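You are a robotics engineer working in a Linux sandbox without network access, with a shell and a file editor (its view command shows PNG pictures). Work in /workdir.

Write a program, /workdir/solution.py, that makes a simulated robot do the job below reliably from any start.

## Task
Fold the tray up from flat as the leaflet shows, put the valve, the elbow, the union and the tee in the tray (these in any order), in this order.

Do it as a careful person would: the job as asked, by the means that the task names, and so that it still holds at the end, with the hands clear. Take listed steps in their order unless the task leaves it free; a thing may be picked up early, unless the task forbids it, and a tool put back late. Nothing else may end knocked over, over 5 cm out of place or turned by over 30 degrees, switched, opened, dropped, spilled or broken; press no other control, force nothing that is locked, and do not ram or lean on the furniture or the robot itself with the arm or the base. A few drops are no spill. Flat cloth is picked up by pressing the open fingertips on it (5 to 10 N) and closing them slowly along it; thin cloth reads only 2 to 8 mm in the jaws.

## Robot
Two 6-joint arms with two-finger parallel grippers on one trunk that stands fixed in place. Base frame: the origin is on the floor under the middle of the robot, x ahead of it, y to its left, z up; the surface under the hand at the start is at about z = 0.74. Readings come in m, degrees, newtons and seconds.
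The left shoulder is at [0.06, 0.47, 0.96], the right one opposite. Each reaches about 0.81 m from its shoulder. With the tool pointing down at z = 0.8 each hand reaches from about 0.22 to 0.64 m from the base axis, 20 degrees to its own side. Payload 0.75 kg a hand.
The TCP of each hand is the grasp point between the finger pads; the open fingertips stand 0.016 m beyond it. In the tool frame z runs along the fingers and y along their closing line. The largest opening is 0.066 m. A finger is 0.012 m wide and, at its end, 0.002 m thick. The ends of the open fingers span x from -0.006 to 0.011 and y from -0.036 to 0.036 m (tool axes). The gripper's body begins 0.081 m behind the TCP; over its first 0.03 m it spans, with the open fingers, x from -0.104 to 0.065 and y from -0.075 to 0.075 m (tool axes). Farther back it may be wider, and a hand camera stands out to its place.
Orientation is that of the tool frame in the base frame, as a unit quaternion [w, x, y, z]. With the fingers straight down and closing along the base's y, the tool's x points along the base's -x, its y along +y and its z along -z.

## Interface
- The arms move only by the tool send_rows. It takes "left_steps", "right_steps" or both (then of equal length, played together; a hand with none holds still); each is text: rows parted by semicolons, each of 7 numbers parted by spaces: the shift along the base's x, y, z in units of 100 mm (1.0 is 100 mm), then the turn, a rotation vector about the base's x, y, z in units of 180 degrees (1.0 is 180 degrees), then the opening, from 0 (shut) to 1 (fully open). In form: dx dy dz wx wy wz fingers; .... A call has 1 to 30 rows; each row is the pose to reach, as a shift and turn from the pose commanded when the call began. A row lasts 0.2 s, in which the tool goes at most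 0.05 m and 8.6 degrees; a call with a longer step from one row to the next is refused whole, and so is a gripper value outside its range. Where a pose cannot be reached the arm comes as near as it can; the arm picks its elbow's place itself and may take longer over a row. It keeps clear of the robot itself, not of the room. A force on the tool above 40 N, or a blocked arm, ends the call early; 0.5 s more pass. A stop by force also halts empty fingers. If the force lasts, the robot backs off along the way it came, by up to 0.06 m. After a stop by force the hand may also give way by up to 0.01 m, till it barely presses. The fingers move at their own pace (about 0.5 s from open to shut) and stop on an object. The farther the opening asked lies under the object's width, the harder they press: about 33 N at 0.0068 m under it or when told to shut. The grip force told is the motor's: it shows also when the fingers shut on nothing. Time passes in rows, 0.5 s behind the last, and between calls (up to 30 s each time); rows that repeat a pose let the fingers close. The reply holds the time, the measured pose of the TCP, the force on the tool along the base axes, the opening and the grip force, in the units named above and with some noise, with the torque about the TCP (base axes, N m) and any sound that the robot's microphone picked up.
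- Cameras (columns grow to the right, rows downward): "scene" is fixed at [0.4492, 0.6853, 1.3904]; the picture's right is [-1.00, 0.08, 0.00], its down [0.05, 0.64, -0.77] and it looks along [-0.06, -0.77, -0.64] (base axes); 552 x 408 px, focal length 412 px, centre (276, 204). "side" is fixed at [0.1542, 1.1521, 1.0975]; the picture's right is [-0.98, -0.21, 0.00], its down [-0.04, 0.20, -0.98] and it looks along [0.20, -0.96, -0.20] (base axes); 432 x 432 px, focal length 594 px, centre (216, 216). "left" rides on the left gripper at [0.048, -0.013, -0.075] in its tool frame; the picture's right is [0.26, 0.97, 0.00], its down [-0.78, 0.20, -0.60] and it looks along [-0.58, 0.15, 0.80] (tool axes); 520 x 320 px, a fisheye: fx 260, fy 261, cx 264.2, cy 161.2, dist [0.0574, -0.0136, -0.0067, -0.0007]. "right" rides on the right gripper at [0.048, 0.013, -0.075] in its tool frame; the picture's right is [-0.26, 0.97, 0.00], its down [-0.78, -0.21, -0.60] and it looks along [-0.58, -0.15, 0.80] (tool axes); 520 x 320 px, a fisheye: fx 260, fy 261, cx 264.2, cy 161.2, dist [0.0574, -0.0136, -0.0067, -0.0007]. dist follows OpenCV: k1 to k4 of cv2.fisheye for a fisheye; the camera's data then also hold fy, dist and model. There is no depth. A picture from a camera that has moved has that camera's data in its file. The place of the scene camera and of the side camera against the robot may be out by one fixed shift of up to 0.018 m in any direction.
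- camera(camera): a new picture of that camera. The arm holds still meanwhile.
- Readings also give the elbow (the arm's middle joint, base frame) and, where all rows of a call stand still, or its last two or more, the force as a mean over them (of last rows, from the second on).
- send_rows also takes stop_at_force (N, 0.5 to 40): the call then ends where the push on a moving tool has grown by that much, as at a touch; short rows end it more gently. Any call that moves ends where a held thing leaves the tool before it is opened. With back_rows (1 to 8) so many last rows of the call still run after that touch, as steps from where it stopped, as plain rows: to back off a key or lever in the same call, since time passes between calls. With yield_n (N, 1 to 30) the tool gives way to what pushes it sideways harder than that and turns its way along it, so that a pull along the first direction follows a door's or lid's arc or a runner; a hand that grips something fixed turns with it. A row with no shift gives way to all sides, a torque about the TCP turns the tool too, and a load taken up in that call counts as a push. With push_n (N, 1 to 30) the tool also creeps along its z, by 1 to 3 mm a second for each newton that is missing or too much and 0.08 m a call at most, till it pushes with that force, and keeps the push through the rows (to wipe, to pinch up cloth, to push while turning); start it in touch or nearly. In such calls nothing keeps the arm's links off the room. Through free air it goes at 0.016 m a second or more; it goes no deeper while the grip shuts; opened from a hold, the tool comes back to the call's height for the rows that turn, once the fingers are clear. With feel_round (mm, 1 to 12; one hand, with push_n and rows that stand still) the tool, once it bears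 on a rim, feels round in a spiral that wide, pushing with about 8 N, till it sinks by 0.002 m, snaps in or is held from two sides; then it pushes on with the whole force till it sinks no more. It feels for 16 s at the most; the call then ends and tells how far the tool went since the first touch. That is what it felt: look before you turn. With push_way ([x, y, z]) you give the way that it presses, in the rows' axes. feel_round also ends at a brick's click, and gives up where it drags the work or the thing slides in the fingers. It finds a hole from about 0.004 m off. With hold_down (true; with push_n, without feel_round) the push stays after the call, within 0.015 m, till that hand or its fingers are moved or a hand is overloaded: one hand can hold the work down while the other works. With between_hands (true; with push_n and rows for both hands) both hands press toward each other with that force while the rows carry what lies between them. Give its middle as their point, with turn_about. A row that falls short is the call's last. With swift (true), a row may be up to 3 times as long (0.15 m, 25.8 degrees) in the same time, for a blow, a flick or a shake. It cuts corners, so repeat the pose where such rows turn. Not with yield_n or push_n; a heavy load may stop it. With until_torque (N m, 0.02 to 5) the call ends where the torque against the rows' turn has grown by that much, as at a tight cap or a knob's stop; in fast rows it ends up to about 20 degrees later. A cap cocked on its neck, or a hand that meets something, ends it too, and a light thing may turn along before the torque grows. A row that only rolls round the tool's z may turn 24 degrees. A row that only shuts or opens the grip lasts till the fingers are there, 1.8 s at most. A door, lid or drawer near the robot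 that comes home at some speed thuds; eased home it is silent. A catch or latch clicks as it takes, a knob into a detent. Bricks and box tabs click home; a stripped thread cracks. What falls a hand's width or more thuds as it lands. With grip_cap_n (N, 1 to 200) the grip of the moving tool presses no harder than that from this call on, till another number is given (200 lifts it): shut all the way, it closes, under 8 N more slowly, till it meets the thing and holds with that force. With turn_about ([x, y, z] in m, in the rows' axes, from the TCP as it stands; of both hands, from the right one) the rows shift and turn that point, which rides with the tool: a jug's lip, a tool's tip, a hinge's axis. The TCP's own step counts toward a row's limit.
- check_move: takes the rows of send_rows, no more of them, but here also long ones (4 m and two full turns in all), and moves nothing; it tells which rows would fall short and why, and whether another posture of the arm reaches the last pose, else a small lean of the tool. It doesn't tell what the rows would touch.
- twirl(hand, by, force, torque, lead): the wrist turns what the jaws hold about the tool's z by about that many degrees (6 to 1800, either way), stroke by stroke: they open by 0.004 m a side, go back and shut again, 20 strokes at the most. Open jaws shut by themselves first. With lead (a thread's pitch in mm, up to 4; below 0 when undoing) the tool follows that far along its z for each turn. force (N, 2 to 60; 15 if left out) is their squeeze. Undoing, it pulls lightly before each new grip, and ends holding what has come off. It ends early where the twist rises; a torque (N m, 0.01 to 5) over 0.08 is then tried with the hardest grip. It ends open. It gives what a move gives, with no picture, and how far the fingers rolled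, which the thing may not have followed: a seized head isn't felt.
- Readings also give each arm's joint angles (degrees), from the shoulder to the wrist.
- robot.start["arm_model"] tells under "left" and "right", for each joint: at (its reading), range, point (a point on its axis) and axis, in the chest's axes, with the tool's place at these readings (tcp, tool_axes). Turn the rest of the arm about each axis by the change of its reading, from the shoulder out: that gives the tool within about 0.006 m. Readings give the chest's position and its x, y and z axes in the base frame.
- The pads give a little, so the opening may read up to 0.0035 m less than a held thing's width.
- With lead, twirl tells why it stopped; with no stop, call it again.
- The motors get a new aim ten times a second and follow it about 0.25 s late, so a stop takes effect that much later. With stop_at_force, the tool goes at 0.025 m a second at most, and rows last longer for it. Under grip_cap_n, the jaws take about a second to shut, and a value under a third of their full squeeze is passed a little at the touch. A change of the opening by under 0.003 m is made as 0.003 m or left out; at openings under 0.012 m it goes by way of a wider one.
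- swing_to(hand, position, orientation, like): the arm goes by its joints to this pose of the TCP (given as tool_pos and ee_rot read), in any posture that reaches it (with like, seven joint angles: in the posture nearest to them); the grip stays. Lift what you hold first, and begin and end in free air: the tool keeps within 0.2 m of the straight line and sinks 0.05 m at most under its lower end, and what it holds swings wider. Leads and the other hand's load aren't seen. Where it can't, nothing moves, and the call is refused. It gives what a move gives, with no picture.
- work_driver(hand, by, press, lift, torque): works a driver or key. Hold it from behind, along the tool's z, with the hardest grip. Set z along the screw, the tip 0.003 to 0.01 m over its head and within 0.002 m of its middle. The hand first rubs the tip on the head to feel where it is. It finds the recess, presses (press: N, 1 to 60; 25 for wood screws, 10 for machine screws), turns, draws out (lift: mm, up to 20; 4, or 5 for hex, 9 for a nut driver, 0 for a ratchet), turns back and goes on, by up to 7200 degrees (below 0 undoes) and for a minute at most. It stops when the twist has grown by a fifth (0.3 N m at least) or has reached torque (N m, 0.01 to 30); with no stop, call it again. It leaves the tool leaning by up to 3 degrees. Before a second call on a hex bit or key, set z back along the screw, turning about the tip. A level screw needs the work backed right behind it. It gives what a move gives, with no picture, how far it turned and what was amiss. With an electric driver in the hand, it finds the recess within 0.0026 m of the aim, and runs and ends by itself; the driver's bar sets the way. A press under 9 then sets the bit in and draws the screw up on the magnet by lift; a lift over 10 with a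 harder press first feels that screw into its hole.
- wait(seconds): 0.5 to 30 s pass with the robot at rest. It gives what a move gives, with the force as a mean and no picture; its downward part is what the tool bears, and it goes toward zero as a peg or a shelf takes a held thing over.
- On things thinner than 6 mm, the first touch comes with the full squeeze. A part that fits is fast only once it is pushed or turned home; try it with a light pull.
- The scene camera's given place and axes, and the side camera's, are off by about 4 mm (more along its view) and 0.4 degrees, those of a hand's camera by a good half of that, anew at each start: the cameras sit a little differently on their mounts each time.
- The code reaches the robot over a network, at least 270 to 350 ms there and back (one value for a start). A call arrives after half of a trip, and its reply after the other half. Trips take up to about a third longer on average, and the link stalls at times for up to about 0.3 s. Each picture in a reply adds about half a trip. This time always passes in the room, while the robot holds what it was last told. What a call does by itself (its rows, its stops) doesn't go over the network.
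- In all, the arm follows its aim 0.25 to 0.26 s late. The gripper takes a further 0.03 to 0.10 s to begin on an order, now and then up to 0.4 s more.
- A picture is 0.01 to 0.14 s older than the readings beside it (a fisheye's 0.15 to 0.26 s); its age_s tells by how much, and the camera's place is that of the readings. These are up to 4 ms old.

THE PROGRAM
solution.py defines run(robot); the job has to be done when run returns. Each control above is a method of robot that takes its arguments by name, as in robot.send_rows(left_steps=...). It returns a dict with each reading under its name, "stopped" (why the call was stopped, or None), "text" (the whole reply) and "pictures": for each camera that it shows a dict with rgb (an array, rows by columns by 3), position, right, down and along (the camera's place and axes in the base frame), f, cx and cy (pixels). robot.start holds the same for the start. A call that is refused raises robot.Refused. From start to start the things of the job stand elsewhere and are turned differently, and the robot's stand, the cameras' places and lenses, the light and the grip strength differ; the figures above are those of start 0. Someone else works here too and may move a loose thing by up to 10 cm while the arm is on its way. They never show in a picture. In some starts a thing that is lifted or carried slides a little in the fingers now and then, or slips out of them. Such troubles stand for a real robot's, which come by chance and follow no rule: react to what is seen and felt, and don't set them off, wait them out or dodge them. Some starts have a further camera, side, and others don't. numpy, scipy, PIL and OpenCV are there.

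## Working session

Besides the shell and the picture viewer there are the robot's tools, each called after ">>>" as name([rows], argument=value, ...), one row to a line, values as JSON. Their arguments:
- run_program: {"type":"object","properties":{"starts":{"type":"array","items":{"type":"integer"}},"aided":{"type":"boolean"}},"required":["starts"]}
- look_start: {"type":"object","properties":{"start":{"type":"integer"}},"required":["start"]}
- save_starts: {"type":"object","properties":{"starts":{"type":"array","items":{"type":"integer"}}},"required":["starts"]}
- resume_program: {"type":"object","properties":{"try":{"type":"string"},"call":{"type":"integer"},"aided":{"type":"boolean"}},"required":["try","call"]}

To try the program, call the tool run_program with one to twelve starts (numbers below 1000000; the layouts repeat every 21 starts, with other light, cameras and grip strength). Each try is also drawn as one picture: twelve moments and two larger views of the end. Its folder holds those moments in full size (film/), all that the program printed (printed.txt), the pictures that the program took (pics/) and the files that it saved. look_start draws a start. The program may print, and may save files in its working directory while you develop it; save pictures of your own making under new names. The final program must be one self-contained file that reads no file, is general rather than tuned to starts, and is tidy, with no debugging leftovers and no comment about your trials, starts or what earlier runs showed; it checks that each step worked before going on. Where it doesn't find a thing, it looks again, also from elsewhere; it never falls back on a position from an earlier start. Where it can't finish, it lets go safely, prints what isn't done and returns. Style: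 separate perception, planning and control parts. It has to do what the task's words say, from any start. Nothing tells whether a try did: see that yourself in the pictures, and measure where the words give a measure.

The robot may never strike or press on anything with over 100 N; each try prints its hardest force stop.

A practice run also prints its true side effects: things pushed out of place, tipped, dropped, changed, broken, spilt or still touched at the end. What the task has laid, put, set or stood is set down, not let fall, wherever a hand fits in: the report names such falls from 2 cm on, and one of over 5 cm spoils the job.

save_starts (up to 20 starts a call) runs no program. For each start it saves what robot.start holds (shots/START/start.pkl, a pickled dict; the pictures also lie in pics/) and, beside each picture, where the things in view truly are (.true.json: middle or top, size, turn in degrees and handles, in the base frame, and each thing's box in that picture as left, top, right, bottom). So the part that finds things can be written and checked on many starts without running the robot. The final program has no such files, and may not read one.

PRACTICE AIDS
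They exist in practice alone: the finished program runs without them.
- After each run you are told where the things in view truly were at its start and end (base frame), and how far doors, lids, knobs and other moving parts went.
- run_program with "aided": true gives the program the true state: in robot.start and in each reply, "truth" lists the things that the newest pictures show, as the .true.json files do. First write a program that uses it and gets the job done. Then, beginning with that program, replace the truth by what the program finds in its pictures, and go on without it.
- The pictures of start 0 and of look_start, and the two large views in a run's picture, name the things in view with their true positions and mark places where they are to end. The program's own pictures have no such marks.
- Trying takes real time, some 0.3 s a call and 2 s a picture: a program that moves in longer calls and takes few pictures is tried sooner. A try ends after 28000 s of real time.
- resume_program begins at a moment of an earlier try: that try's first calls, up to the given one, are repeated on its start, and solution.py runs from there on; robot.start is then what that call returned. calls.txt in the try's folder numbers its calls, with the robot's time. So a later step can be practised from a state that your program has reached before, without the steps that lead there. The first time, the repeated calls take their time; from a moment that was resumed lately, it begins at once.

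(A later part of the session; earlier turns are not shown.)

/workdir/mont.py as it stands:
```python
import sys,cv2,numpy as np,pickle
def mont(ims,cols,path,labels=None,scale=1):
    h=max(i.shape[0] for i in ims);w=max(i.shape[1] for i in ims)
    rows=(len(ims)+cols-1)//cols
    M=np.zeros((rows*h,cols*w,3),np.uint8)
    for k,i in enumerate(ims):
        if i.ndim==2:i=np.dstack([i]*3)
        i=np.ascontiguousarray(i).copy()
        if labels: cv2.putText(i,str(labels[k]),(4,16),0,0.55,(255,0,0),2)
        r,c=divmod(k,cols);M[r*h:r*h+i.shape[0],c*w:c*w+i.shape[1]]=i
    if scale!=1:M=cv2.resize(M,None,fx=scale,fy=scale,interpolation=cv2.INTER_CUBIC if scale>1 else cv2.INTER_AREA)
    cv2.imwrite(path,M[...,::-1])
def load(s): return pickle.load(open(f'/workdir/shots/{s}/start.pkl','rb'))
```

View /workdir/v/a.png

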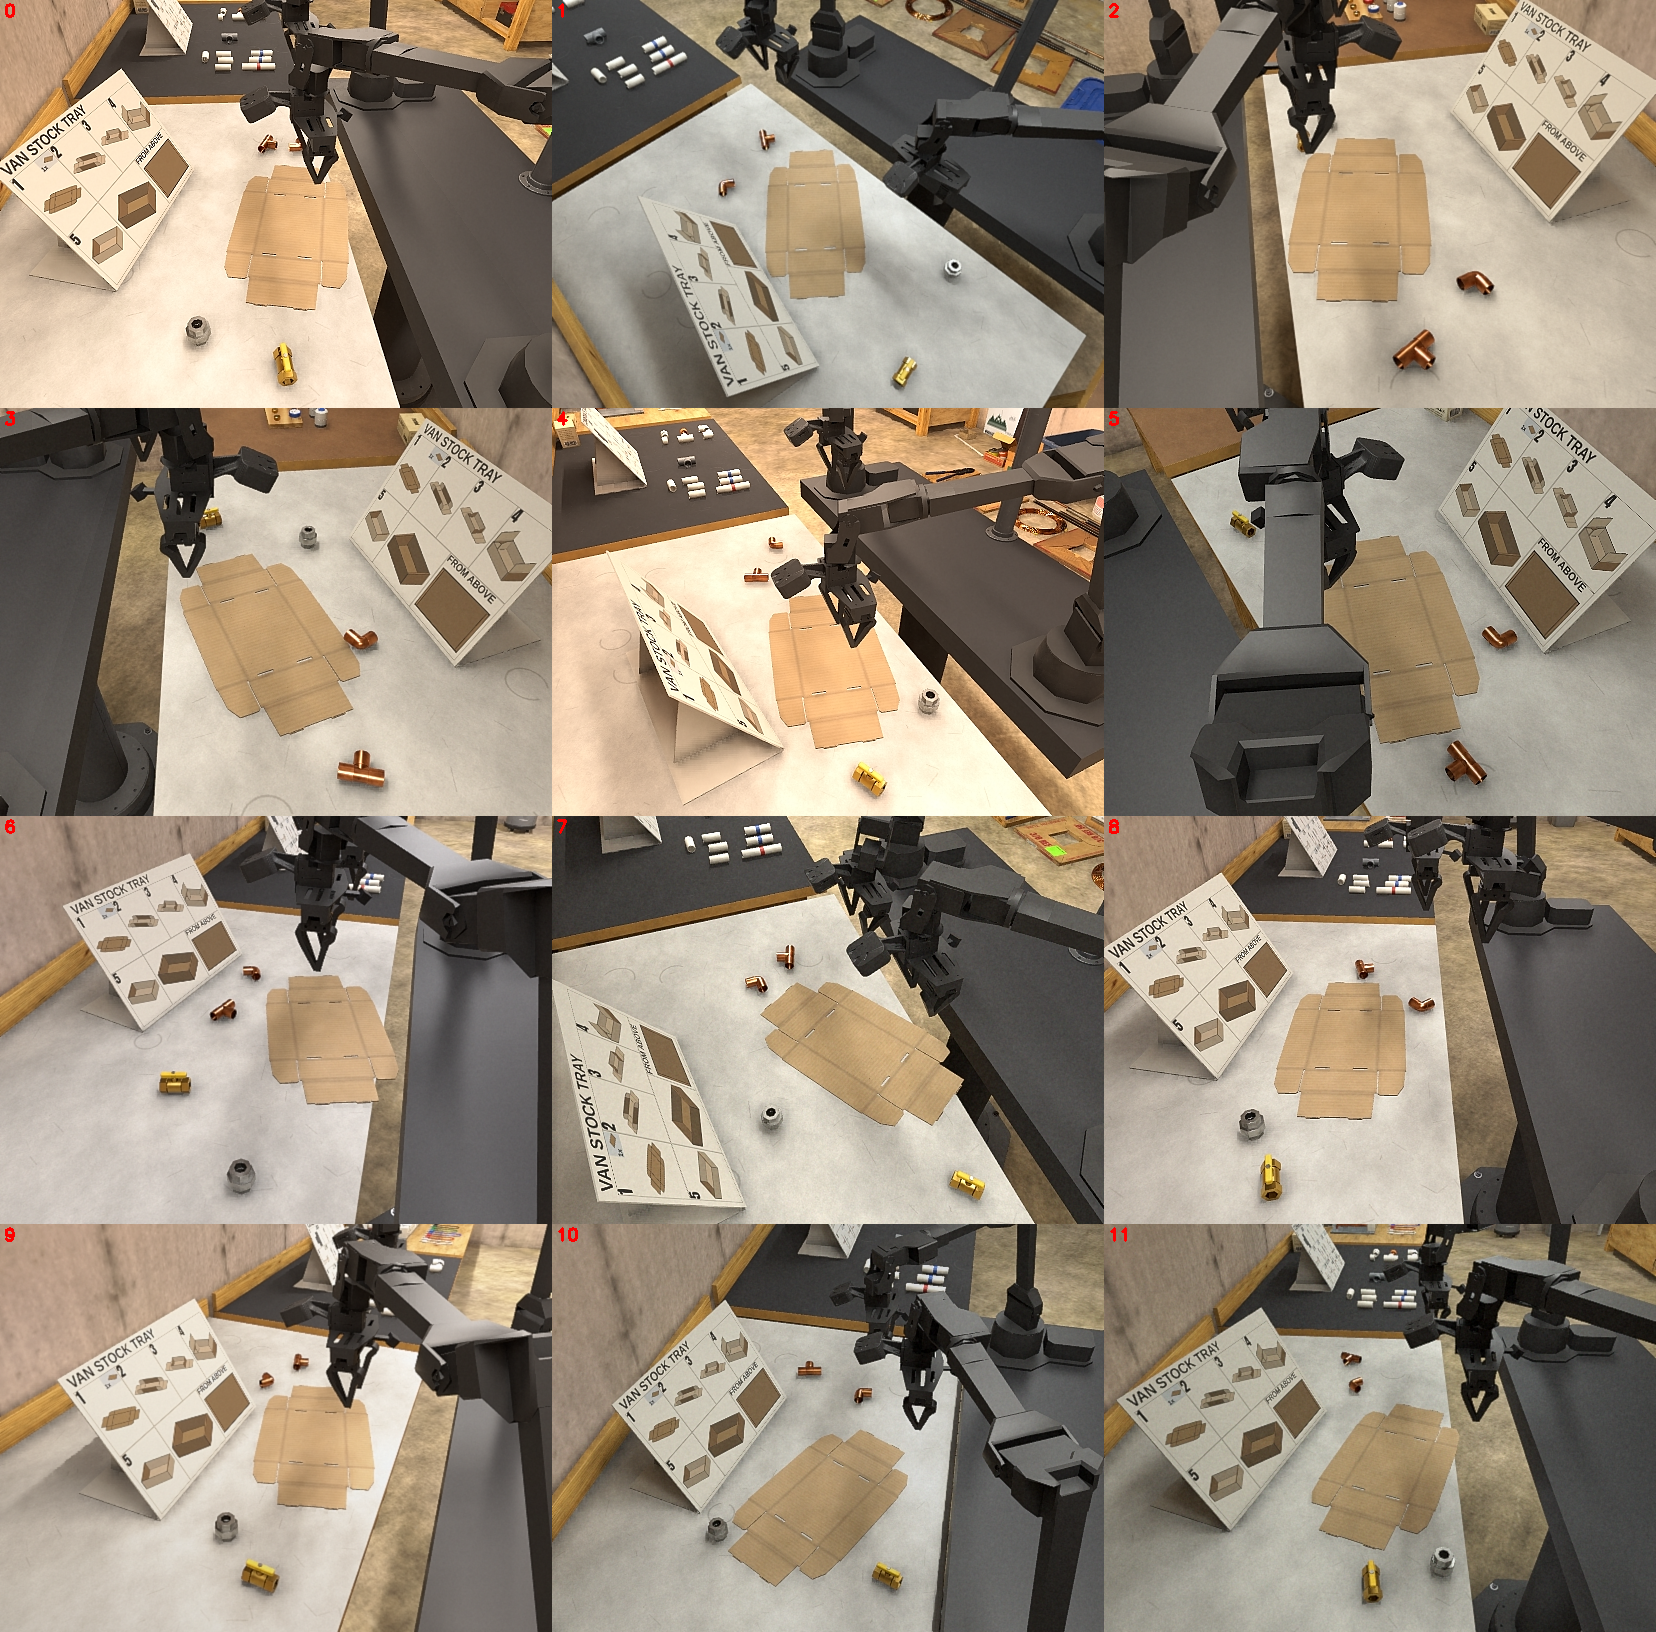

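View /workdir/v/b.png

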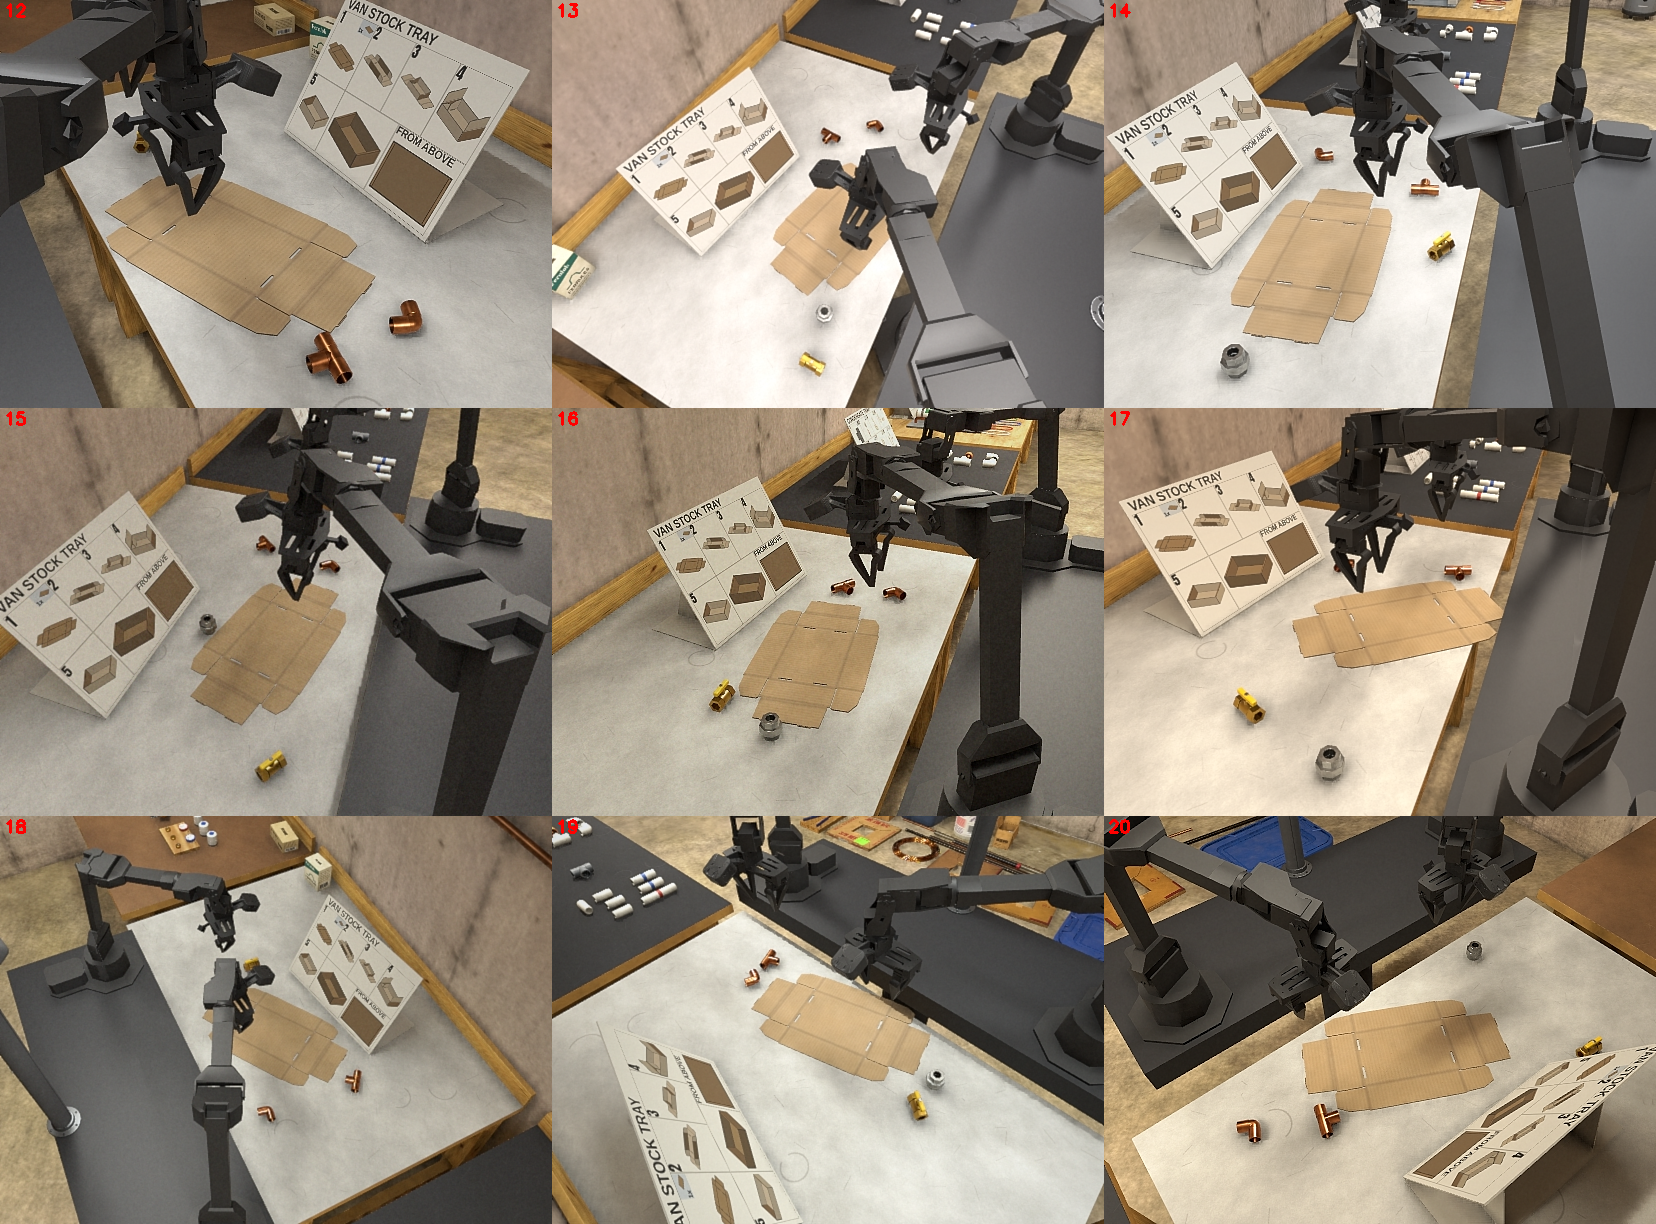

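View /workdir/v/c.png

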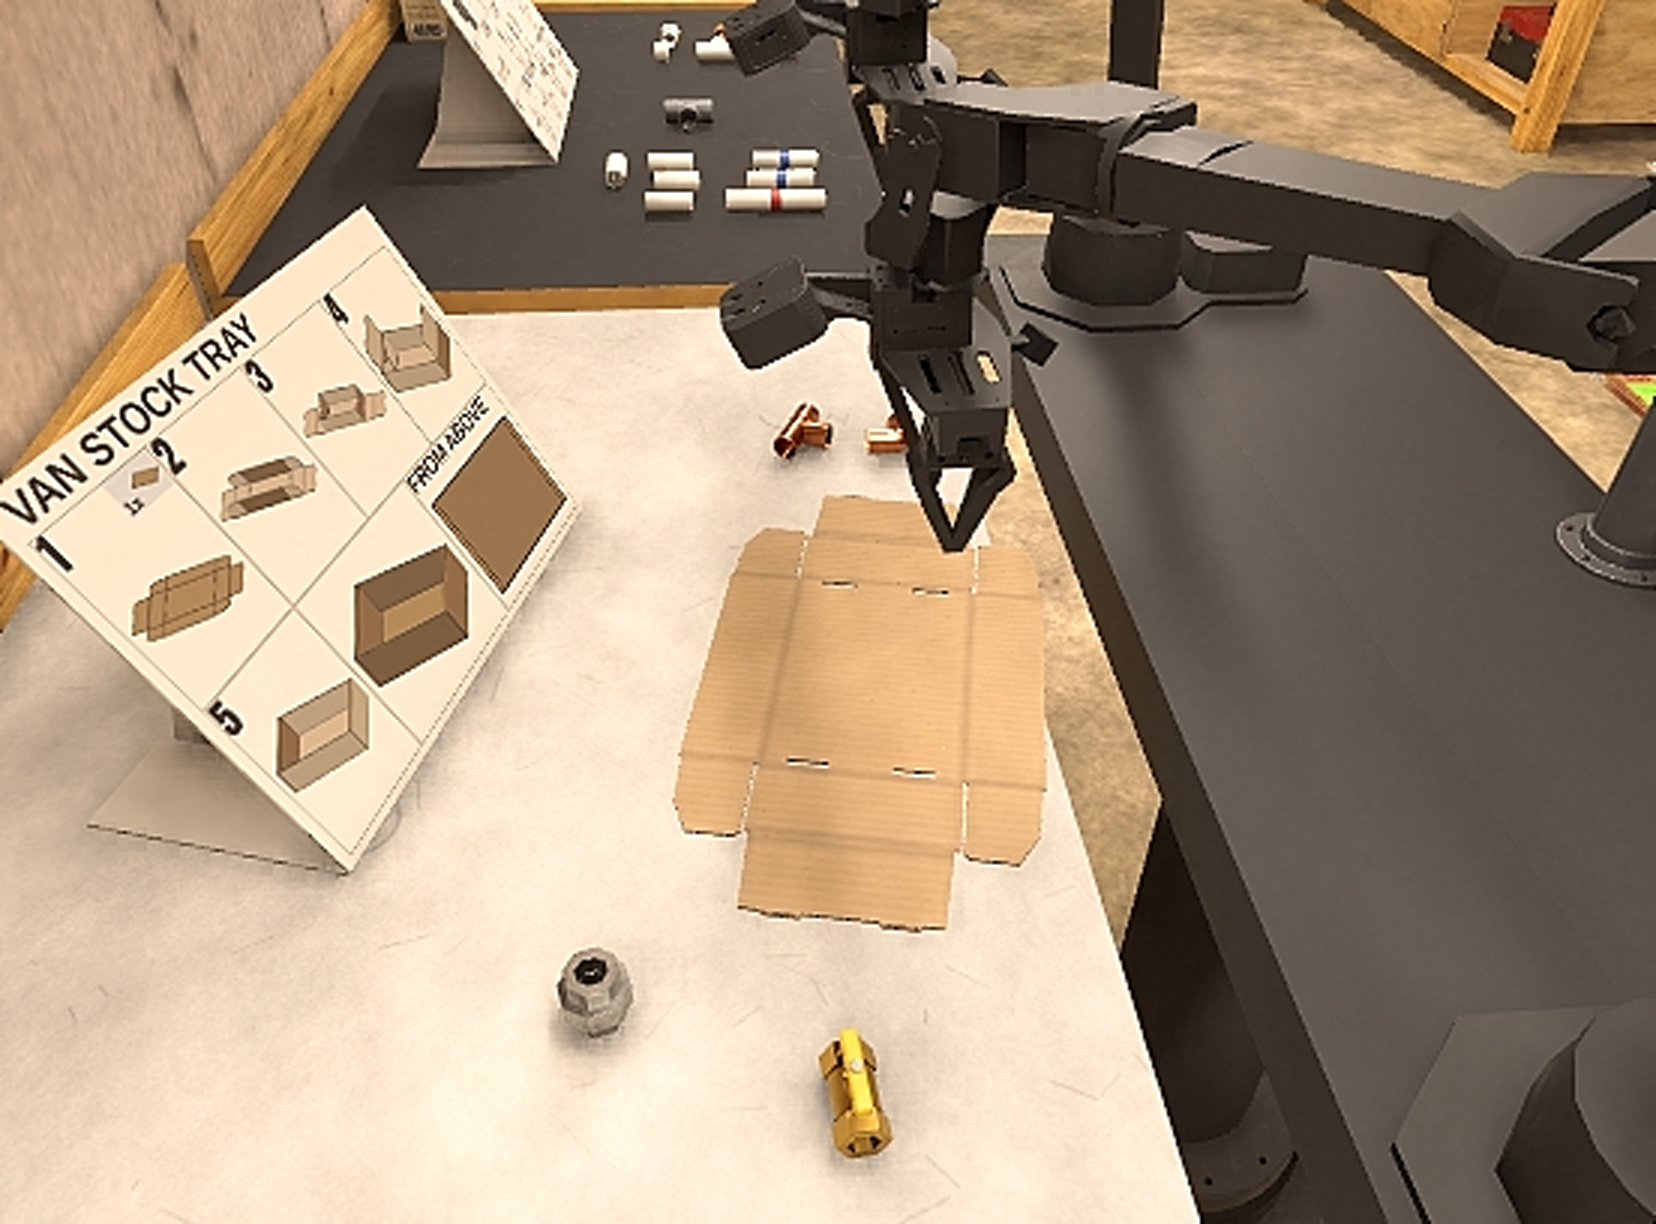

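```bash
cd /workdir; python3 -c "
import json,numpy as np,collections,glob
acc=collections.defaultdict(list)
for s in range(21):
    T={}
    for f in glob.glob(f'shots/{s}/pics/*.true.json'):
        for x in json.load(open(f))['things']: T[x['name']]=x
    c=np.array(T['tray']['centre']);a=np.radians(T['tray']['yaw'])
    if 'tray right outer wall' in T and 'tray left outer wall' in T:
        d=np.array(T['tray right inner wall']['centre'])-T['tray left inner wall']['centre'];a=np.arctan2(d[1],d[0])
    R=np.array([[np.cos(a),np.sin(a),0],[-np.sin(a),np.cos(a),0],[0,0,1]])
    for n,x in T.items():
        if n.startswith('tray ') and 'pivot' in x:
            acc[n].append(np.r_[R@(x['centre']-c),R@(x['pivot']-c),R@x['axis'],R@(np.array(x.get('handles',[c])[0])-c),x['now']])
    print(s,round(np.degrees(a),1),[ (n,x['centre'],x['yaw']) for n,x in T.items() if not n.startswith('tray') and n not in('valve','tee','union','elbow')])
np.set_printoptions(precision=4,suppress=True,linewidth=200)
for n,v in sorted(acc.items()): print(n.ljust(24),np.mean(v,0),np.std(v,0).max().round(4))
from mont import *
p=load(12)['pictures']['scene']['rgb'][0:250,270:540]
mont([p],1,'v/a.png',scale=4)
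"
```

```text
0 78.4 []
1 -131.6 []
2 -103.6 []
3 106.7 []
4 -104.0 [('leaflet', [0.711, 0.139, 0.873], -82.0)]
5 -110.8 []Traceback (most recent call last):
  File "<string>", line 10, in <module>
    d=np.array(T['tray right inner wall']['centre'])-T['tray left inner wall']['centre'];a=np.arctan2(d[1],d[0])
                                                     ~^^^^^^^^^^^^^^^^^^^^^^^^
KeyError: 'tray left inner wall'
```

View /workdir/v/a.png

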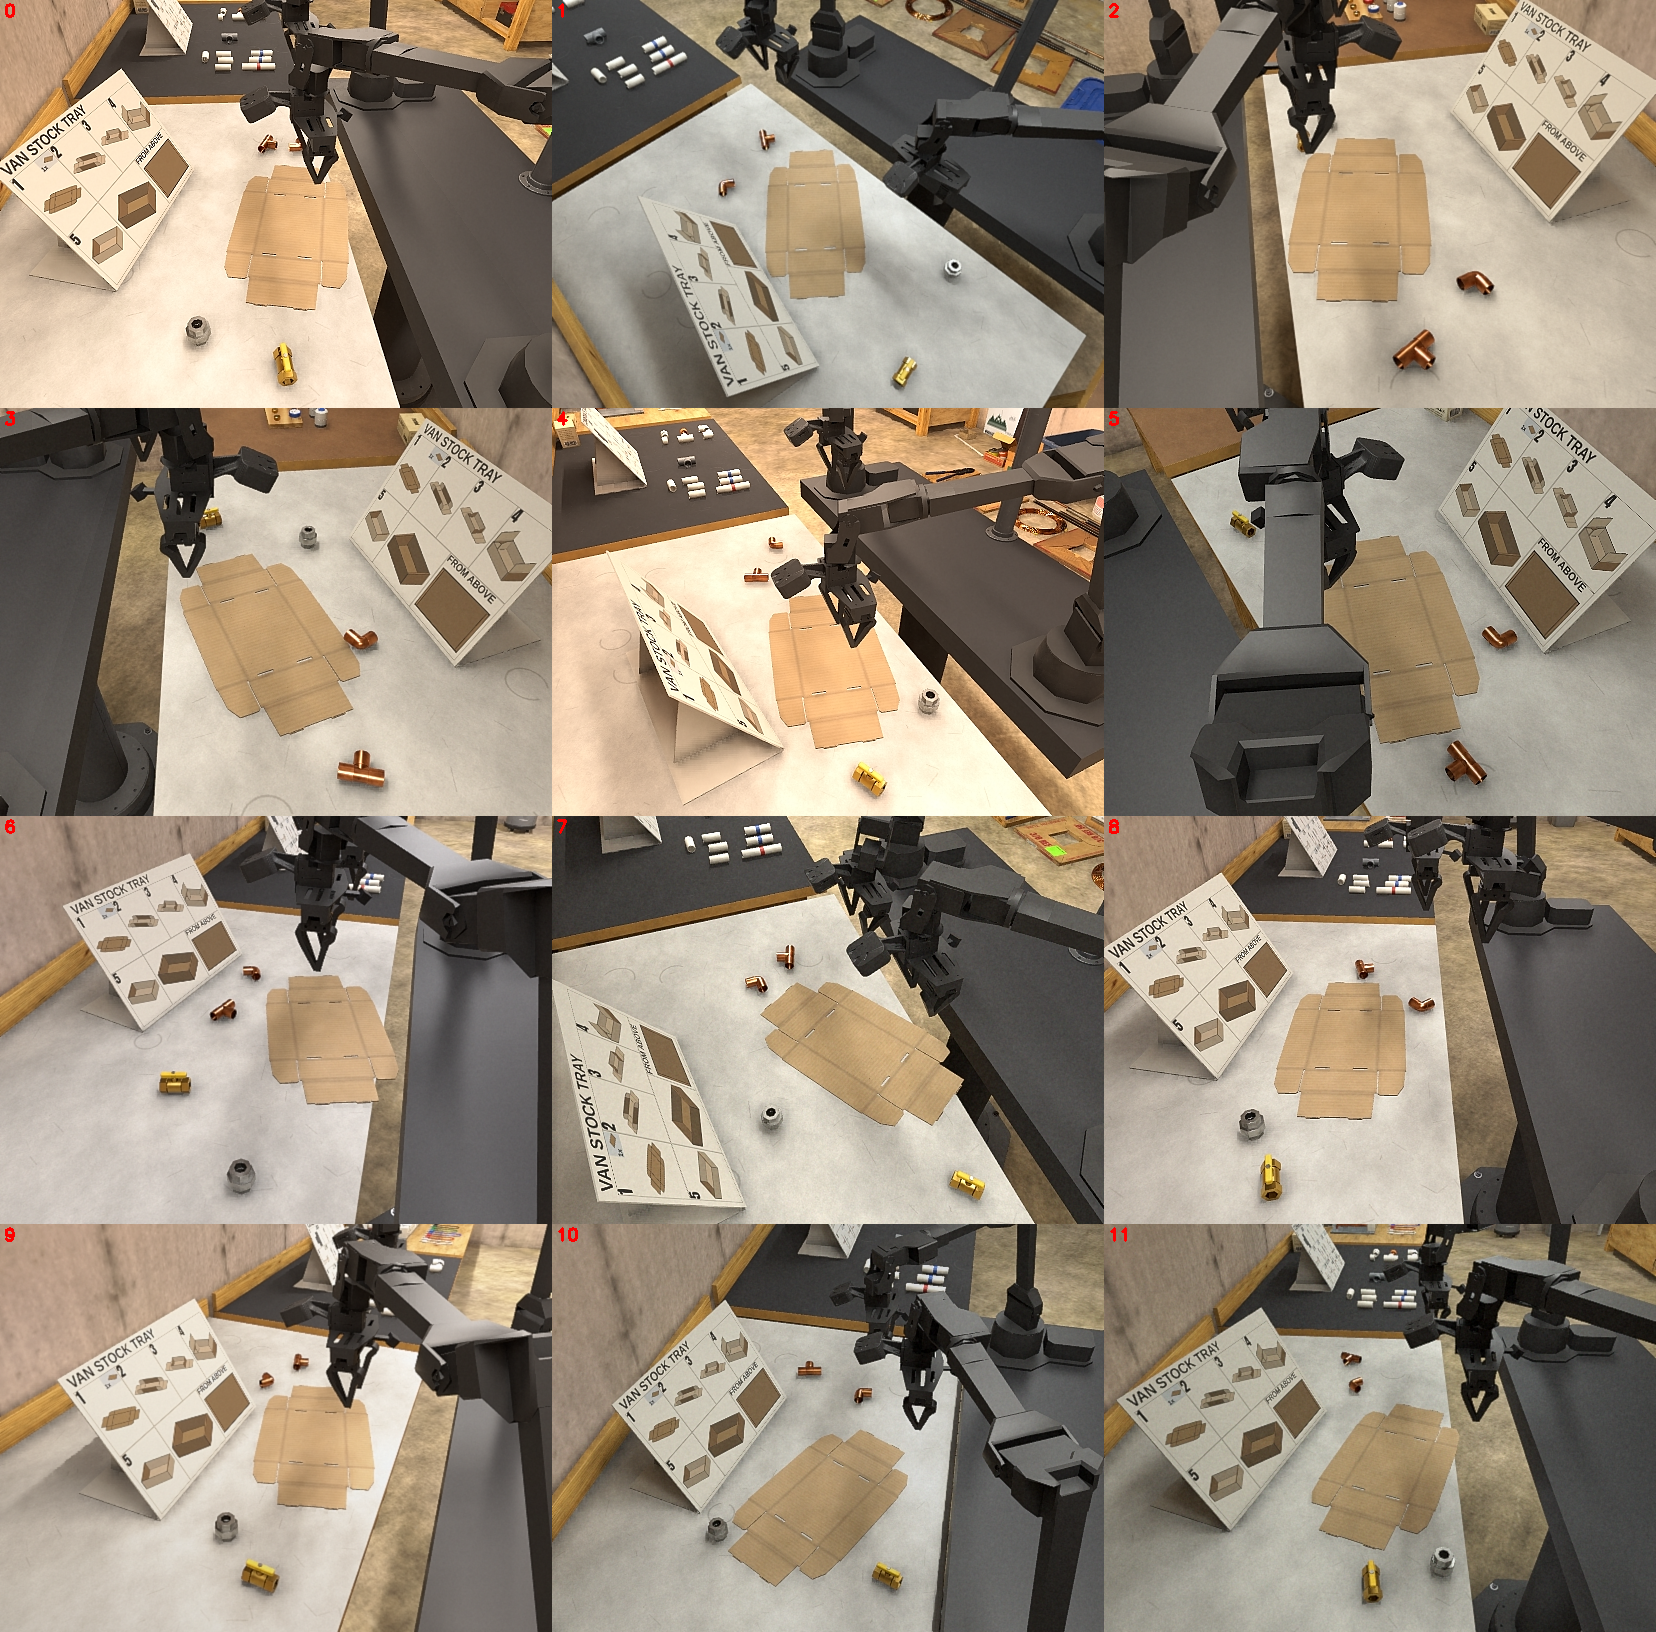

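```bash
cd /workdir; python3 -c "
import json,numpy as np,collections,glob
acc=collections.defaultdict(list)
for s in range(21):
    T={}
    for f in glob.glob(f'shots/{s}/pics/*.true.json'):
        for x in json.load(open(f))['things']: T[x['name']]=x
    c=np.array(T['tray']['centre']);a=np.radians(T['tray']['yaw'])
    if 'tray right inner wall' in T and 'tray left inner wall' in T:
        d=np.array(T['tray right inner wall']['centre'])-T['tray left inner wall']['centre'];a=np.arctan2(d[1],d[0])
    R=np.array([[np.cos(a),np.sin(a),0],[-np.sin(a),np.cos(a),0],[0,0,1]])
    for n,x in T.items():
        if n.startswith('tray ') and 'pivot' in x:
            acc[n].append(np.r_[R@(x['centre']-c),R@(x['pivot']-c),R@x['axis'],R@(np.array(x.get('handles',[c])[0])-c),x['now']])
    o=[ (n,x['centre'],x['yaw']) for n,x in T.items() if not n.startswith('tray') and n not in('valve','tee','union','elbow')]
    if o: print(s,o)
np.set_printoptions(precision=4,suppress=True,linewidth=200)
for n,v in sorted(acc.items()): print(n.ljust(24),np.mean(v,0),np.std(v,0).max().round(4))
from mont import *
p=load(12)['pictures']['scene']['rgb'][0:250,270:540]
mont([p],1,'v/d.png',scale=3)
"
```

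```text
4 [('leaflet', [0.711, 0.139, 0.873], -82.0)]
tray back wall           [-0.0001  0.1006  0.     -0.0001  0.0715  0.      0.9998  0.0011  0.      0.      0.      0.      0.    ] 0.0047
tray front wall          [ 0.0001 -0.1006  0.      0.0001 -0.0715  0.     -1.0001 -0.0021  0.      0.      0.      0.      0.    ] 0.0045
tray left back ear       [-0.1371  0.0992  0.     -0.1049  0.1013  0.     -0.0013  1.0002  0.     -0.1645  0.0949  0.      0.    ] 0.0046
tray left front ear      [-0.137  -0.0992  0.     -0.1047 -0.1013  0.     -0.0009  1.0006  0.     -0.1643 -0.0953  0.      0.    ] 0.0042
tray left inner wall     [-0.2016 -0.      0.     -0.173  -0.0001  0.     -0.0009  1.0009  0.     -0.2222  0.0001  0.      0.    ] 0.0037
tray left outer wall     [-0.1376 -0.0001  0.     -0.1083 -0.0002  0.     -0.0015  1.0003  0.      0.      0.      0.      0.    ] 0.0044
tray left wall top       [-0.1699 -0.0001  0.     -0.1663 -0.0002  0.     -0.0015  1.0003  0.      0.      0.      0.      0.    ] 0.0044
tray right back ear      [ 0.137   0.0995  0.      0.1049  0.1013  0.      0.0015 -1.0002  0.      0.1643  0.0954  0.      0.    ] 0.0046
tray right front ear     [ 0.1372 -0.0992  0.      0.105  -0.1013  0.      0.0022 -1.0002  0.      0.1646 -0.0951  0.      0.    ] 0.0044
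tray right inner wall    [ 0.2018  0.0001  0.      0.1731  0.0001  0.      0.0018 -1.0003  0.      0.2224  0.0003  0.      0.    ] 0.0043
tray right outer wall    [ 0.1374  0.0001  0.      0.1084  0.      0.      0.0015 -1.0002  0.      0.      0.      0.      0.    ] 0.0045
tray right wall top      [ 0.1699  0.      0.      0.1665  0.0002  0.      0.0015 -1.0003  0.      0.      0.      0.      0.    ] 0.0044
```

View /workdir/v/d.png

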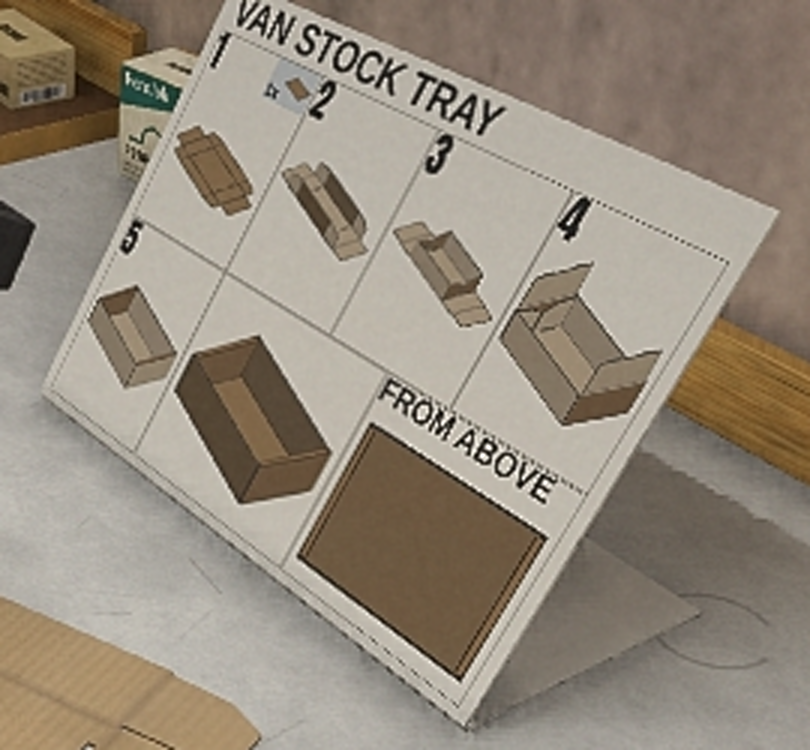

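```bash
cd /workdir; cat > solution.py <<'E'
import time,os,numpy as np
def run(robot):
    print(os.getcwd(), [a for a in dir(robot) if not a.startswith('_')])
    print(robot.start.keys())
    def show(r):
        print(r['text']); print({k:(v if k not in('pictures','truth','text') else (list(v) if k=='pictures' else len(v))) for k,v in r.items() if k in('pictures','truth','stopped')}); print(list(r))
    t=time.time()
    r=robot.send_rows(left_steps='0 0 -0.3 0 0 0 1; 0 0 -0.6 0 0 0 1; 0 0 -0.9 0 0 0 0')
    show(r);print(time.time()-t)
    print(r['truth'])
    r=robot.camera(camera='left');show(r);print(time.time()-t)
    r=robot.send_rows(left_steps=';'.join(f'0 0 {-0.1*i} 0 0 0 0' for i in range(1,20)),stop_at_force=5)
    show(r);print(time.time()-t)
    r=robot.wait(seconds=1);show(r);print(time.time()-t)
    r=robot.send_rows(left_steps='0 0 0 0 0 0 0;0 0 0 0 0 0 0');show(r)
    r=robot.check_move(left_steps='0 0 0.4 0 0 0 0;5 0 0 0 0 0 0');print(r);print(time.time()-t)
E
```

```text
(no output)
```

>>> run_program(starts=[0], aided=true)

```text
start 0: the program ran to its end; ended at 13 s after 6 calls; force stops 0; side effects: van tray right side is still touched; picture: runs/003_start0/film.png
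truly, at the start (base frame, m): tray middle [0.347, -0.01, 0.741], turned 78.0 degrees; valve middle [0.398, 0.339, 0.763], turned 95.0 degrees; tray inside top [0.344, -0.009, 0.743], turned 78.0 degrees; elbow middle [0.296, -0.331, 0.752], turned -92.0 degrees; union middle [0.54, 0.269, 0.761], turned 174.0 degrees; tee middle [0.375, -0.342, 0.752], turned 66.0 degrees; tray right outer wall middle [0.375, 0.125, 0.741], turned to 0.0 degrees (shut 90.0, open 0.0); tray right wall top middle [0.382, 0.156, 0.741], turned to 0.0 degrees (shut 90.0, open 0.0); tray right back ear middle [0.278, 0.144, 0.741], turned to 0.0 degrees (shut 90.0, open 0.0); tray right inner wall middle [0.388, 0.188, 0.741], turned to 0.0 degrees (shut 90.0, open 0.0); tray back wall middle [0.249, 0.01, 0.741], turned to -0.0 degrees (shut 90.0, open 0.0); tray right front ear middle [0.472, 0.104, 0.741], turned to 0.0 degrees (shut 90.0, open 0.0); tray front wall middle [0.446, -0.03, 0.741], turned to 0.0 degrees (shut 90.0, open 0.0); tray left outer wall middle [0.32, -0.145, 0.741], turned to 0.0 degrees (shut 90.0, open 0.0); tray left wall top middle [0.313, -0.176, 0.741], turned to 0.0 degrees (shut 90.0, open 0.0); tray left inner wall middle [0.307, -0.208, 0.741], turned to 0.0 degrees (shut 90.0, open 0.0)
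truly, at the end (base frame, m): tray middle [0.347, -0.01, 0.741], turned 78.0 degrees; valve middle [0.398, 0.339, 0.763], turned 95.0 degrees; tray inside top [0.344, -0.009, 0.743], turned 78.0 degrees; elbow middle [0.296, -0.331, 0.752], turned -92.0 degrees; union middle [0.54, 0.269, 0.761], turned 174.0 degrees; tee middle [0.375, -0.342, 0.752], turned 66.0 degrees; tray right outer wall middle [0.375, 0.125, 0.741], turned to -0.0 degrees (shut 90.0, open 0.0); tray right wall top middle [0.382, 0.156, 0.741], turned to 0.0 degrees (shut 90.0, open 0.0); tray right back ear middle [0.278, 0.144, 0.742], turned to 0.0 degrees (shut 90.0, open 0.0); tray right inner wall middle [0.388, 0.188, 0.742], turned to -0.0 degrees (shut 90.0, open 0.0); tray back wall middle [0.249, 0.01, 0.741], turned to -0.0 degrees (shut 90.0, open 0.0); tray right front ear middle [0.472, 0.104, 0.742], turned to 0.0 degrees (shut 90.0, open 0.0); tray front wall middle [0.446, -0.03, 0.741], turned to -0.0 degrees (shut 90.0, open 0.0); tray left outer wall middle [0.32, -0.145, 0.741], turned to -0.0 degrees (shut 90.0, open 0.0); tray left back ear middle [0.223, -0.124, 0.741], turned to -0.0 degrees (shut 90.0, open 0.0); tray left front ear middle [0.417, -0.164, 0.741], turned to -0.0 degrees (shut 90.0, open 0.0)
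truly, parts that move: tray right outer wall turns from 90 (shut) to 0 (open) degrees: 0 at the start, 0 to 0 on the way, -0 at the end; tray right wall top turns from 90 (shut) to 0 (open) degrees: 0 at the start, 0 to 0 on the way, 0 at the end; tray right back ear turns from 90 (shut) to 0 (open) degrees: 0 at the start, 0 to 0 on the way, 0 at the end; tray right inner wall turns from 90 (shut) to 0 (open) degrees: 0 at the start, 0 to 0 on the way, -0 at the end; tray back wall turns from 90 (shut) to 0 (open) degrees: -0 at the start, -0 to -0 on the way, -0 at the end; tray right front ear turns from 90 (shut) to 0 (open) degrees: 0 at the start, 0 to 0 on the way, 0 at the end; tray front wall turns from 90 (shut) to 0 (open) degrees: 0 at the start, 0 to 0 on the way, -0 at the end; tray left outer wall turns from 90 (shut) to 0 (open) degrees: 0 at the start, 0 to 0 on the way, -0 at the end
44, -0.009, 0.743], 'size': [0.172, 0.116], 'yaw': 78.0}, {'name': 'elbow', 'centre': [0.296, -0.331, 0.752], 'size': [0.045, 0.045, 0.024], 'yaw': -92.0, 'tilt': 0, 'foot_top_z': [0.74, 0.764]}, {'name': 'union', 'centre': [0.54, 0.269, 0.761], 'size': [0.041, 0.041, 0.043], 'yaw': 174.0, 'tilt': 0, 'foot_top_z': [0.74, 0.783]}, {'name': 'tee', 'centre': [0.375, -0.342, 0.752], 'size': [0.066, 0.045, 0.024], 'yaw': 66.0, 'tilt': 0, 'foot_top_z': [0.74, 0.764]}, {'name': 'tray right outer wall', 'centre': [0.375, 0.125, 0.741], 'moves': 'turns', 'axis': [0.98, -0.2, 0.0], 'pivot': [0.369, 0.096, 0.741], 'now': -0.0, 'shut_open': [90.0, 0.0]}, {'name': 'tray right wall top', 'centre': [0.382, 0.156, 0.741], 'moves': 'turns', 'axis': [0.98, -0.2, 0.0], 'pivot': [0.381, 0.153, 0.741], 'now': 0.0, 'shut_open': [90.0, 0.0]}, {'name': 'tray right back ear', 'centre': [0.278, 0.144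, 0.742], 'handles': [[0.287, 0.17, 0.742]], 'moves': 'turns', 'axis': [0.98, -0.2, 0.0], 'pivot': [0.269, 0.113, 0.741], 'now': 0.0, 'shut_open': [90.0, 0.0]}, {'name': 'tray right inner wall', 'centre': [0.388, 0.188, 0.742], 'handles': [[0.392, 0.208, 0.742]], 'moves': 'turns', 'axis': [0.98, -0.2, 0.0], 'pivot': [0.382, 0.159, 0.741], 'now': -0.0, 'shut_open': [90.0, 0.0]}, {'name': 'tray back wall', 'centre': [0.249, 0.01, 0.741], 'moves': 'turns', 'axis': [0.2, 0.98, 0.0], 'pivot': [0.277, 0.004, 0.741], 'now': -0.0, 'shut_open': [90.0, 0.0]}, {'name': 'tray right front ear', 'centre': [0.472, 0.104, 0.742], 'handles': [[0.474, 0.132, 0.742]], 'moves': 'turns', 'axis': [0.98, -0.2, 0.0], 'pivot': [0.468, 0.072, 0.741], 'now': 0.0, 'shut_open': [90.0, 0.0]}, {'name': 'tray front wall', 'centre': [0.446, -0.03, 0.741], 'moves': 'turns', 'axis': [-0.2, -0.98, 0.0], 'pivot': [0.418, -0.024, 0.742], 'now': -0.0, 'shut_open': [90.0, 0.0]}, {'name': 'tray left outer wall', 'centre': [0.32, -0.145, 0.741], 'moves': 'turns', 'axis': [-0.98, 0.2, 0.0], 'pivot': [0.326, -0.116, 0.741], 'now': -0.0, 'shut_open': [90.0, 0.0]}, {'name': 'tray left back ear', 'centre': [0.223, -0.124, 0.741], 'handles': [[0.221, -0.152, 0.741]], 'moves': 'turns', 'axis': [-0.98, 0.2, 0.0], 'pivot': [0.227, -0.093, 0.741], 'now': -0.0, 'shut_open': [90.0, 0.0]}, {'name': 'tray left front ear', 'centre': [0.417, -0.164, 0.741], 'handles': [[0.408, -0.19, 0.741]], 'moves': 'turns', 'axis': [-0.98, 0.2, 0.0], 'pivot': [0.426, -0.133, 0.741], 'now': -0.0, 'shut_open': [90.0, 0.0]}], 'pictures': {}}
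10.12809681892395
```

```bash
cd /workdir; ls -R runs/003_start0; cut -c1-700 runs/003_start0/printed.txt | grep -v '^right_\|^chest'; cat runs/003_start0/calls.txt | cut -c1-200
```

```text
runs/003_start0:
calls.txt
film
film.png
pics
printed.txt
solution.py

runs/003_start0/film:
00_0s.png
01_0s.png
02_0s.png
03_9s.png
04_9s.png
05_9s.png
06_9s.png
07_9s.png
08_9s.png
09_13s.png
10_13s.png
11_13s.png

runs/003_start0/pics:
000_left.json
000_left.png
000_right.json
000_right.png
000_scene.json
000_scene.png
000_side.json
000_side.png
002_left.json
002_left.png
/workdir/runs/003_start0 ['Refused', 'start']
dict_keys(['stopped', 'text', 'time', 'left_tool_pos', 'left_ee_rot', 'left_wrist_force', 'left_wrist_torque', 'left_opening', 'left_finger_force', 'left_joint angles', 'left_elbow', 'right_tool_pos', 'right_ee_rot', 'right_wrist_force', 'right_wrist_torque', 'right_opening', 'right_finger_force', 'right_joint angles', 'right_elbow', 'chest position', 'chest axes', 'truth', 'pictures', 'arm_model'])
time: 1.3
left_tool_pos: [0.334, 0.1145, 0.9054]
left_ee_rot: [-0.003, 0.002, 1.0, 0.003]
left_wrist_force: [0.6, -0.4, 1.8]
left_wrist_torque: [0.02, -0.02, 0.03]
left_opening: 0.0
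left_finger_force: 26.1
left_joint angles: [52.4, 22.8, 0.0, 88.4, 0.0, 69.4, 52.2]
left_elbow: [0.164, 0.334, 1.213]
left joints allow a turn about the tool's z of: [220.0, -120.0]
{'stopped': None, 'truth': 16, 'pictures': []}
['stopped', 'text', 'time', 'left_tool_pos', 'left_ee_rot', 'left_wrist_force', 'left_wrist_torque', 'left_opening', 'left_finger_force', 'left_joint angles', 'left_elbow', 'right_tool_pos', 'right_ee_rot', 'right_wrist_force', 'right_wrist_torque', 'right_opening', 'right_finger_force', 'right_joint angles', 'right_elbow', "left joints allow a turn about the tool's z of", 'chest position', 'chest axes', 'truth', 'pictures']
0.6698148250579834
[{'name': 'tray', 'centre': [0.347, -0.01, 0.741], 'size': [0.216, 0.143, 0.003], 'yaw': 78.0, 'tilt': 0, 'foot_top_z': [0.74, 0.743]}, {'name': 'valve', 'centre': [0.398, 0.339, 0.763], 'size': [0.054, 0.031, 0.046], 'yaw': 95.0, 'tilt': 0, 'foot_top_z': [0.74, 0.786]}, {'name': 'tray inside', 'top': [0.344, -0.009, 0.743], 'size': [0.172, 0.116], 'yaw': 78.0}, {'name': 'elbow', 'centre': [0.296, -0.331, 0.752], 'size': [0.045, 0.045, 0.024], 'yaw': -92.0, 'tilt': 0, 'foot_top_z': [0.74, 0.764]}, {'name': 'union', 'centre': [0.54, 0.269, 0.761], 'size': [0.041, 0.041, 0.043], 'yaw': 174.0, 'tilt': 0, 'foot_top_z': [0.74, 0.783]}, {'name': 'tee', 'centre': [0.375, -0.342, 0.752], 'size': [0.
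taken
{'stopped': None, 'truth': 16, 'pictures': ['left']}
['stopped', 'text', 'taken', 'truth', 'pictures']
1.638420820236206
time: 8.9
left_tool_pos: [0.3349, 0.1143, 0.7583]
left_ee_rot: [-0.002, 0.002, 1.0, 0.004]
left_wrist_force: [-0.7, 0.4, 3.6]
left_wrist_torque: [-0.02, 0.02, -0.03]
left_opening: 0.0
left_finger_force: 26.1
left_joint angles: [52.3, 37.7, 0.0, 94.9, -0.1, 47.9, 52.2]
left_elbow: [0.2011, 0.2879, 1.161]
left joints allow a turn about the tool's z of: [220.0, -120.0]
stopped in row 16 (left hand): the force on the tool changed by as much as was asked; the commanded pose now lies on the row's line, as far along as the tool got
{'stopped': "stopped in row 16 (left hand): the force on the tool changed by as much as was asked; the commanded pose now lies on the row's line, as far along as the tool got", 'truth': 16, 'pictures': []}
['stopped', 'text', 'time', 'left_tool_pos', 'left_ee_rot', 'left_wrist_force', 'left_wrist_torque', 'left_opening', 'left_finger_force', 'left_joint angles', 'left_elbow', 'right_tool_pos', 'right_ee_rot', 'right_wrist_force', 'right_wrist_torque', 'right_opening', 'right_finger_force', 'right_joint angles', 'right_elbow', "left joints allow a turn about the tool's z of", 'chest position', 'chest axes', 'stopped in row 16 (left hand)', 'truth', 'pictures']
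5.527523756027222
time: 10.8
left_tool_pos: [0.3349, 0.1143, 0.7584]
left_ee_rot: [-0.002, 0.002, 1.0, 0.004]
left_wrist_force: [-0.3, 0.3, 0.7]
left_mean force: [-0.17, -0.12, 1.44]
left_wrist_torque: [0.03, 0.01, -0.01]
left_opening: 0.0
left_finger_force: 25.4
left_joint angles: [52.3, 37.6, 0.0, 95.0, -0.1, 47.9, 52.2]
left_elbow: [0.2011, 0.2879, 1.161]
{'stopped': None, 'truth': 16, 'pictures': []}
['stopped', 'text', 'time', 'left_tool_pos', 'left_ee_rot', 'left_wrist_force', 'left_mean force', 'left_wrist_torque', 'left_opening', 'left_finger_force', 'left_joint angles', 'left_elbow', 'right_tool_pos', 'right_ee_rot', 'right_wrist_force', 'right_mean force', 'right_wrist_torque', 'right_opening', 'right_finger_force', 'right_joint angles', 'right_elbow', 'chest position', 'chest axes', 'truth', 'pictures']
8.002513885498047
time: 12.1
left_tool_pos: [0.3348, 0.1143, 0.7584]
left_ee_rot: [-0.002, 0.002, 1.0, 0.004]
left_wrist_force: [0.3, 0.6, 0.6]
left_mean force: [0.32, -0.09, 0.88]
left_wrist_torque: [-0.02, 0.0, 0.01]
left_opening: 0.0
left_finger_force: 25.9
left_joint angles: [52.3, 37.6, 0.0, 95.0, -0.1, 47.9, 52.2]
left_elbow: [0.2011, 0.2879, 1.161]
left joints allow a turn about the tool's z of: [220.0, -120.0]
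{'stopped': None, 'truth': 16, 'pictures': []}
['stopped', 'text', 'time', 'left_tool_pos', 'left_ee_rot', 'left_wrist_force', 'left_mean force', 'left_wrist_torque', 'left_opening', 'left_finger_force', 'left_joint angles', 'left_elbow', 'right_tool_pos', 'right_ee_rot', 'right_wrist_force', 'right_mean force', 'right_wrist_torque', 'right_opening', 'right_finger_force', 'right_joint angles', 'right_elbow', "left joints allow a turn about the tool's z of", 'chest position', 'chest axes', 'truth', 'pictures']
{'stopped': None, 'text': 'left hand would fall short: row 2 (row 2: joint 2 at its end (1 is at the shoulder); short by 0.296 m and 0.0 degrees; no clear posture reaches the last pose from here)', 'left hand would fall short': 'row 2 (row 2: joint 2 at its end (1 is at the shoulder); short by 0.296 m and 0.0 degrees; no clear posture reaches the last pose from here)', 'truth': [{'name': 'tray', 'centre': [0.347, -0.01, 0.741], 'size': [0.216, 0.143, 0.003], 'yaw': 78.0, 'tilt': 0, 'foot_top_z': [0.74, 0.743]}, {'name': 'valve', 'centre': [0.398, 0.339, 0.763], 'size': [0.054, 0.031, 0.046], 'yaw': 95.0, 'tilt': 0, 'foot_top_z': [0.74, 0.786]}, {'name': 'tray inside', 'top': [0.344, -0.009, 
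10.12809681892395
1 1.3 s send_rows
2 1.6 s camera
3 8.9 s send_rows
4 10.8 s wait
5 12.1 s send_rows
6 12.4 s check_move
```

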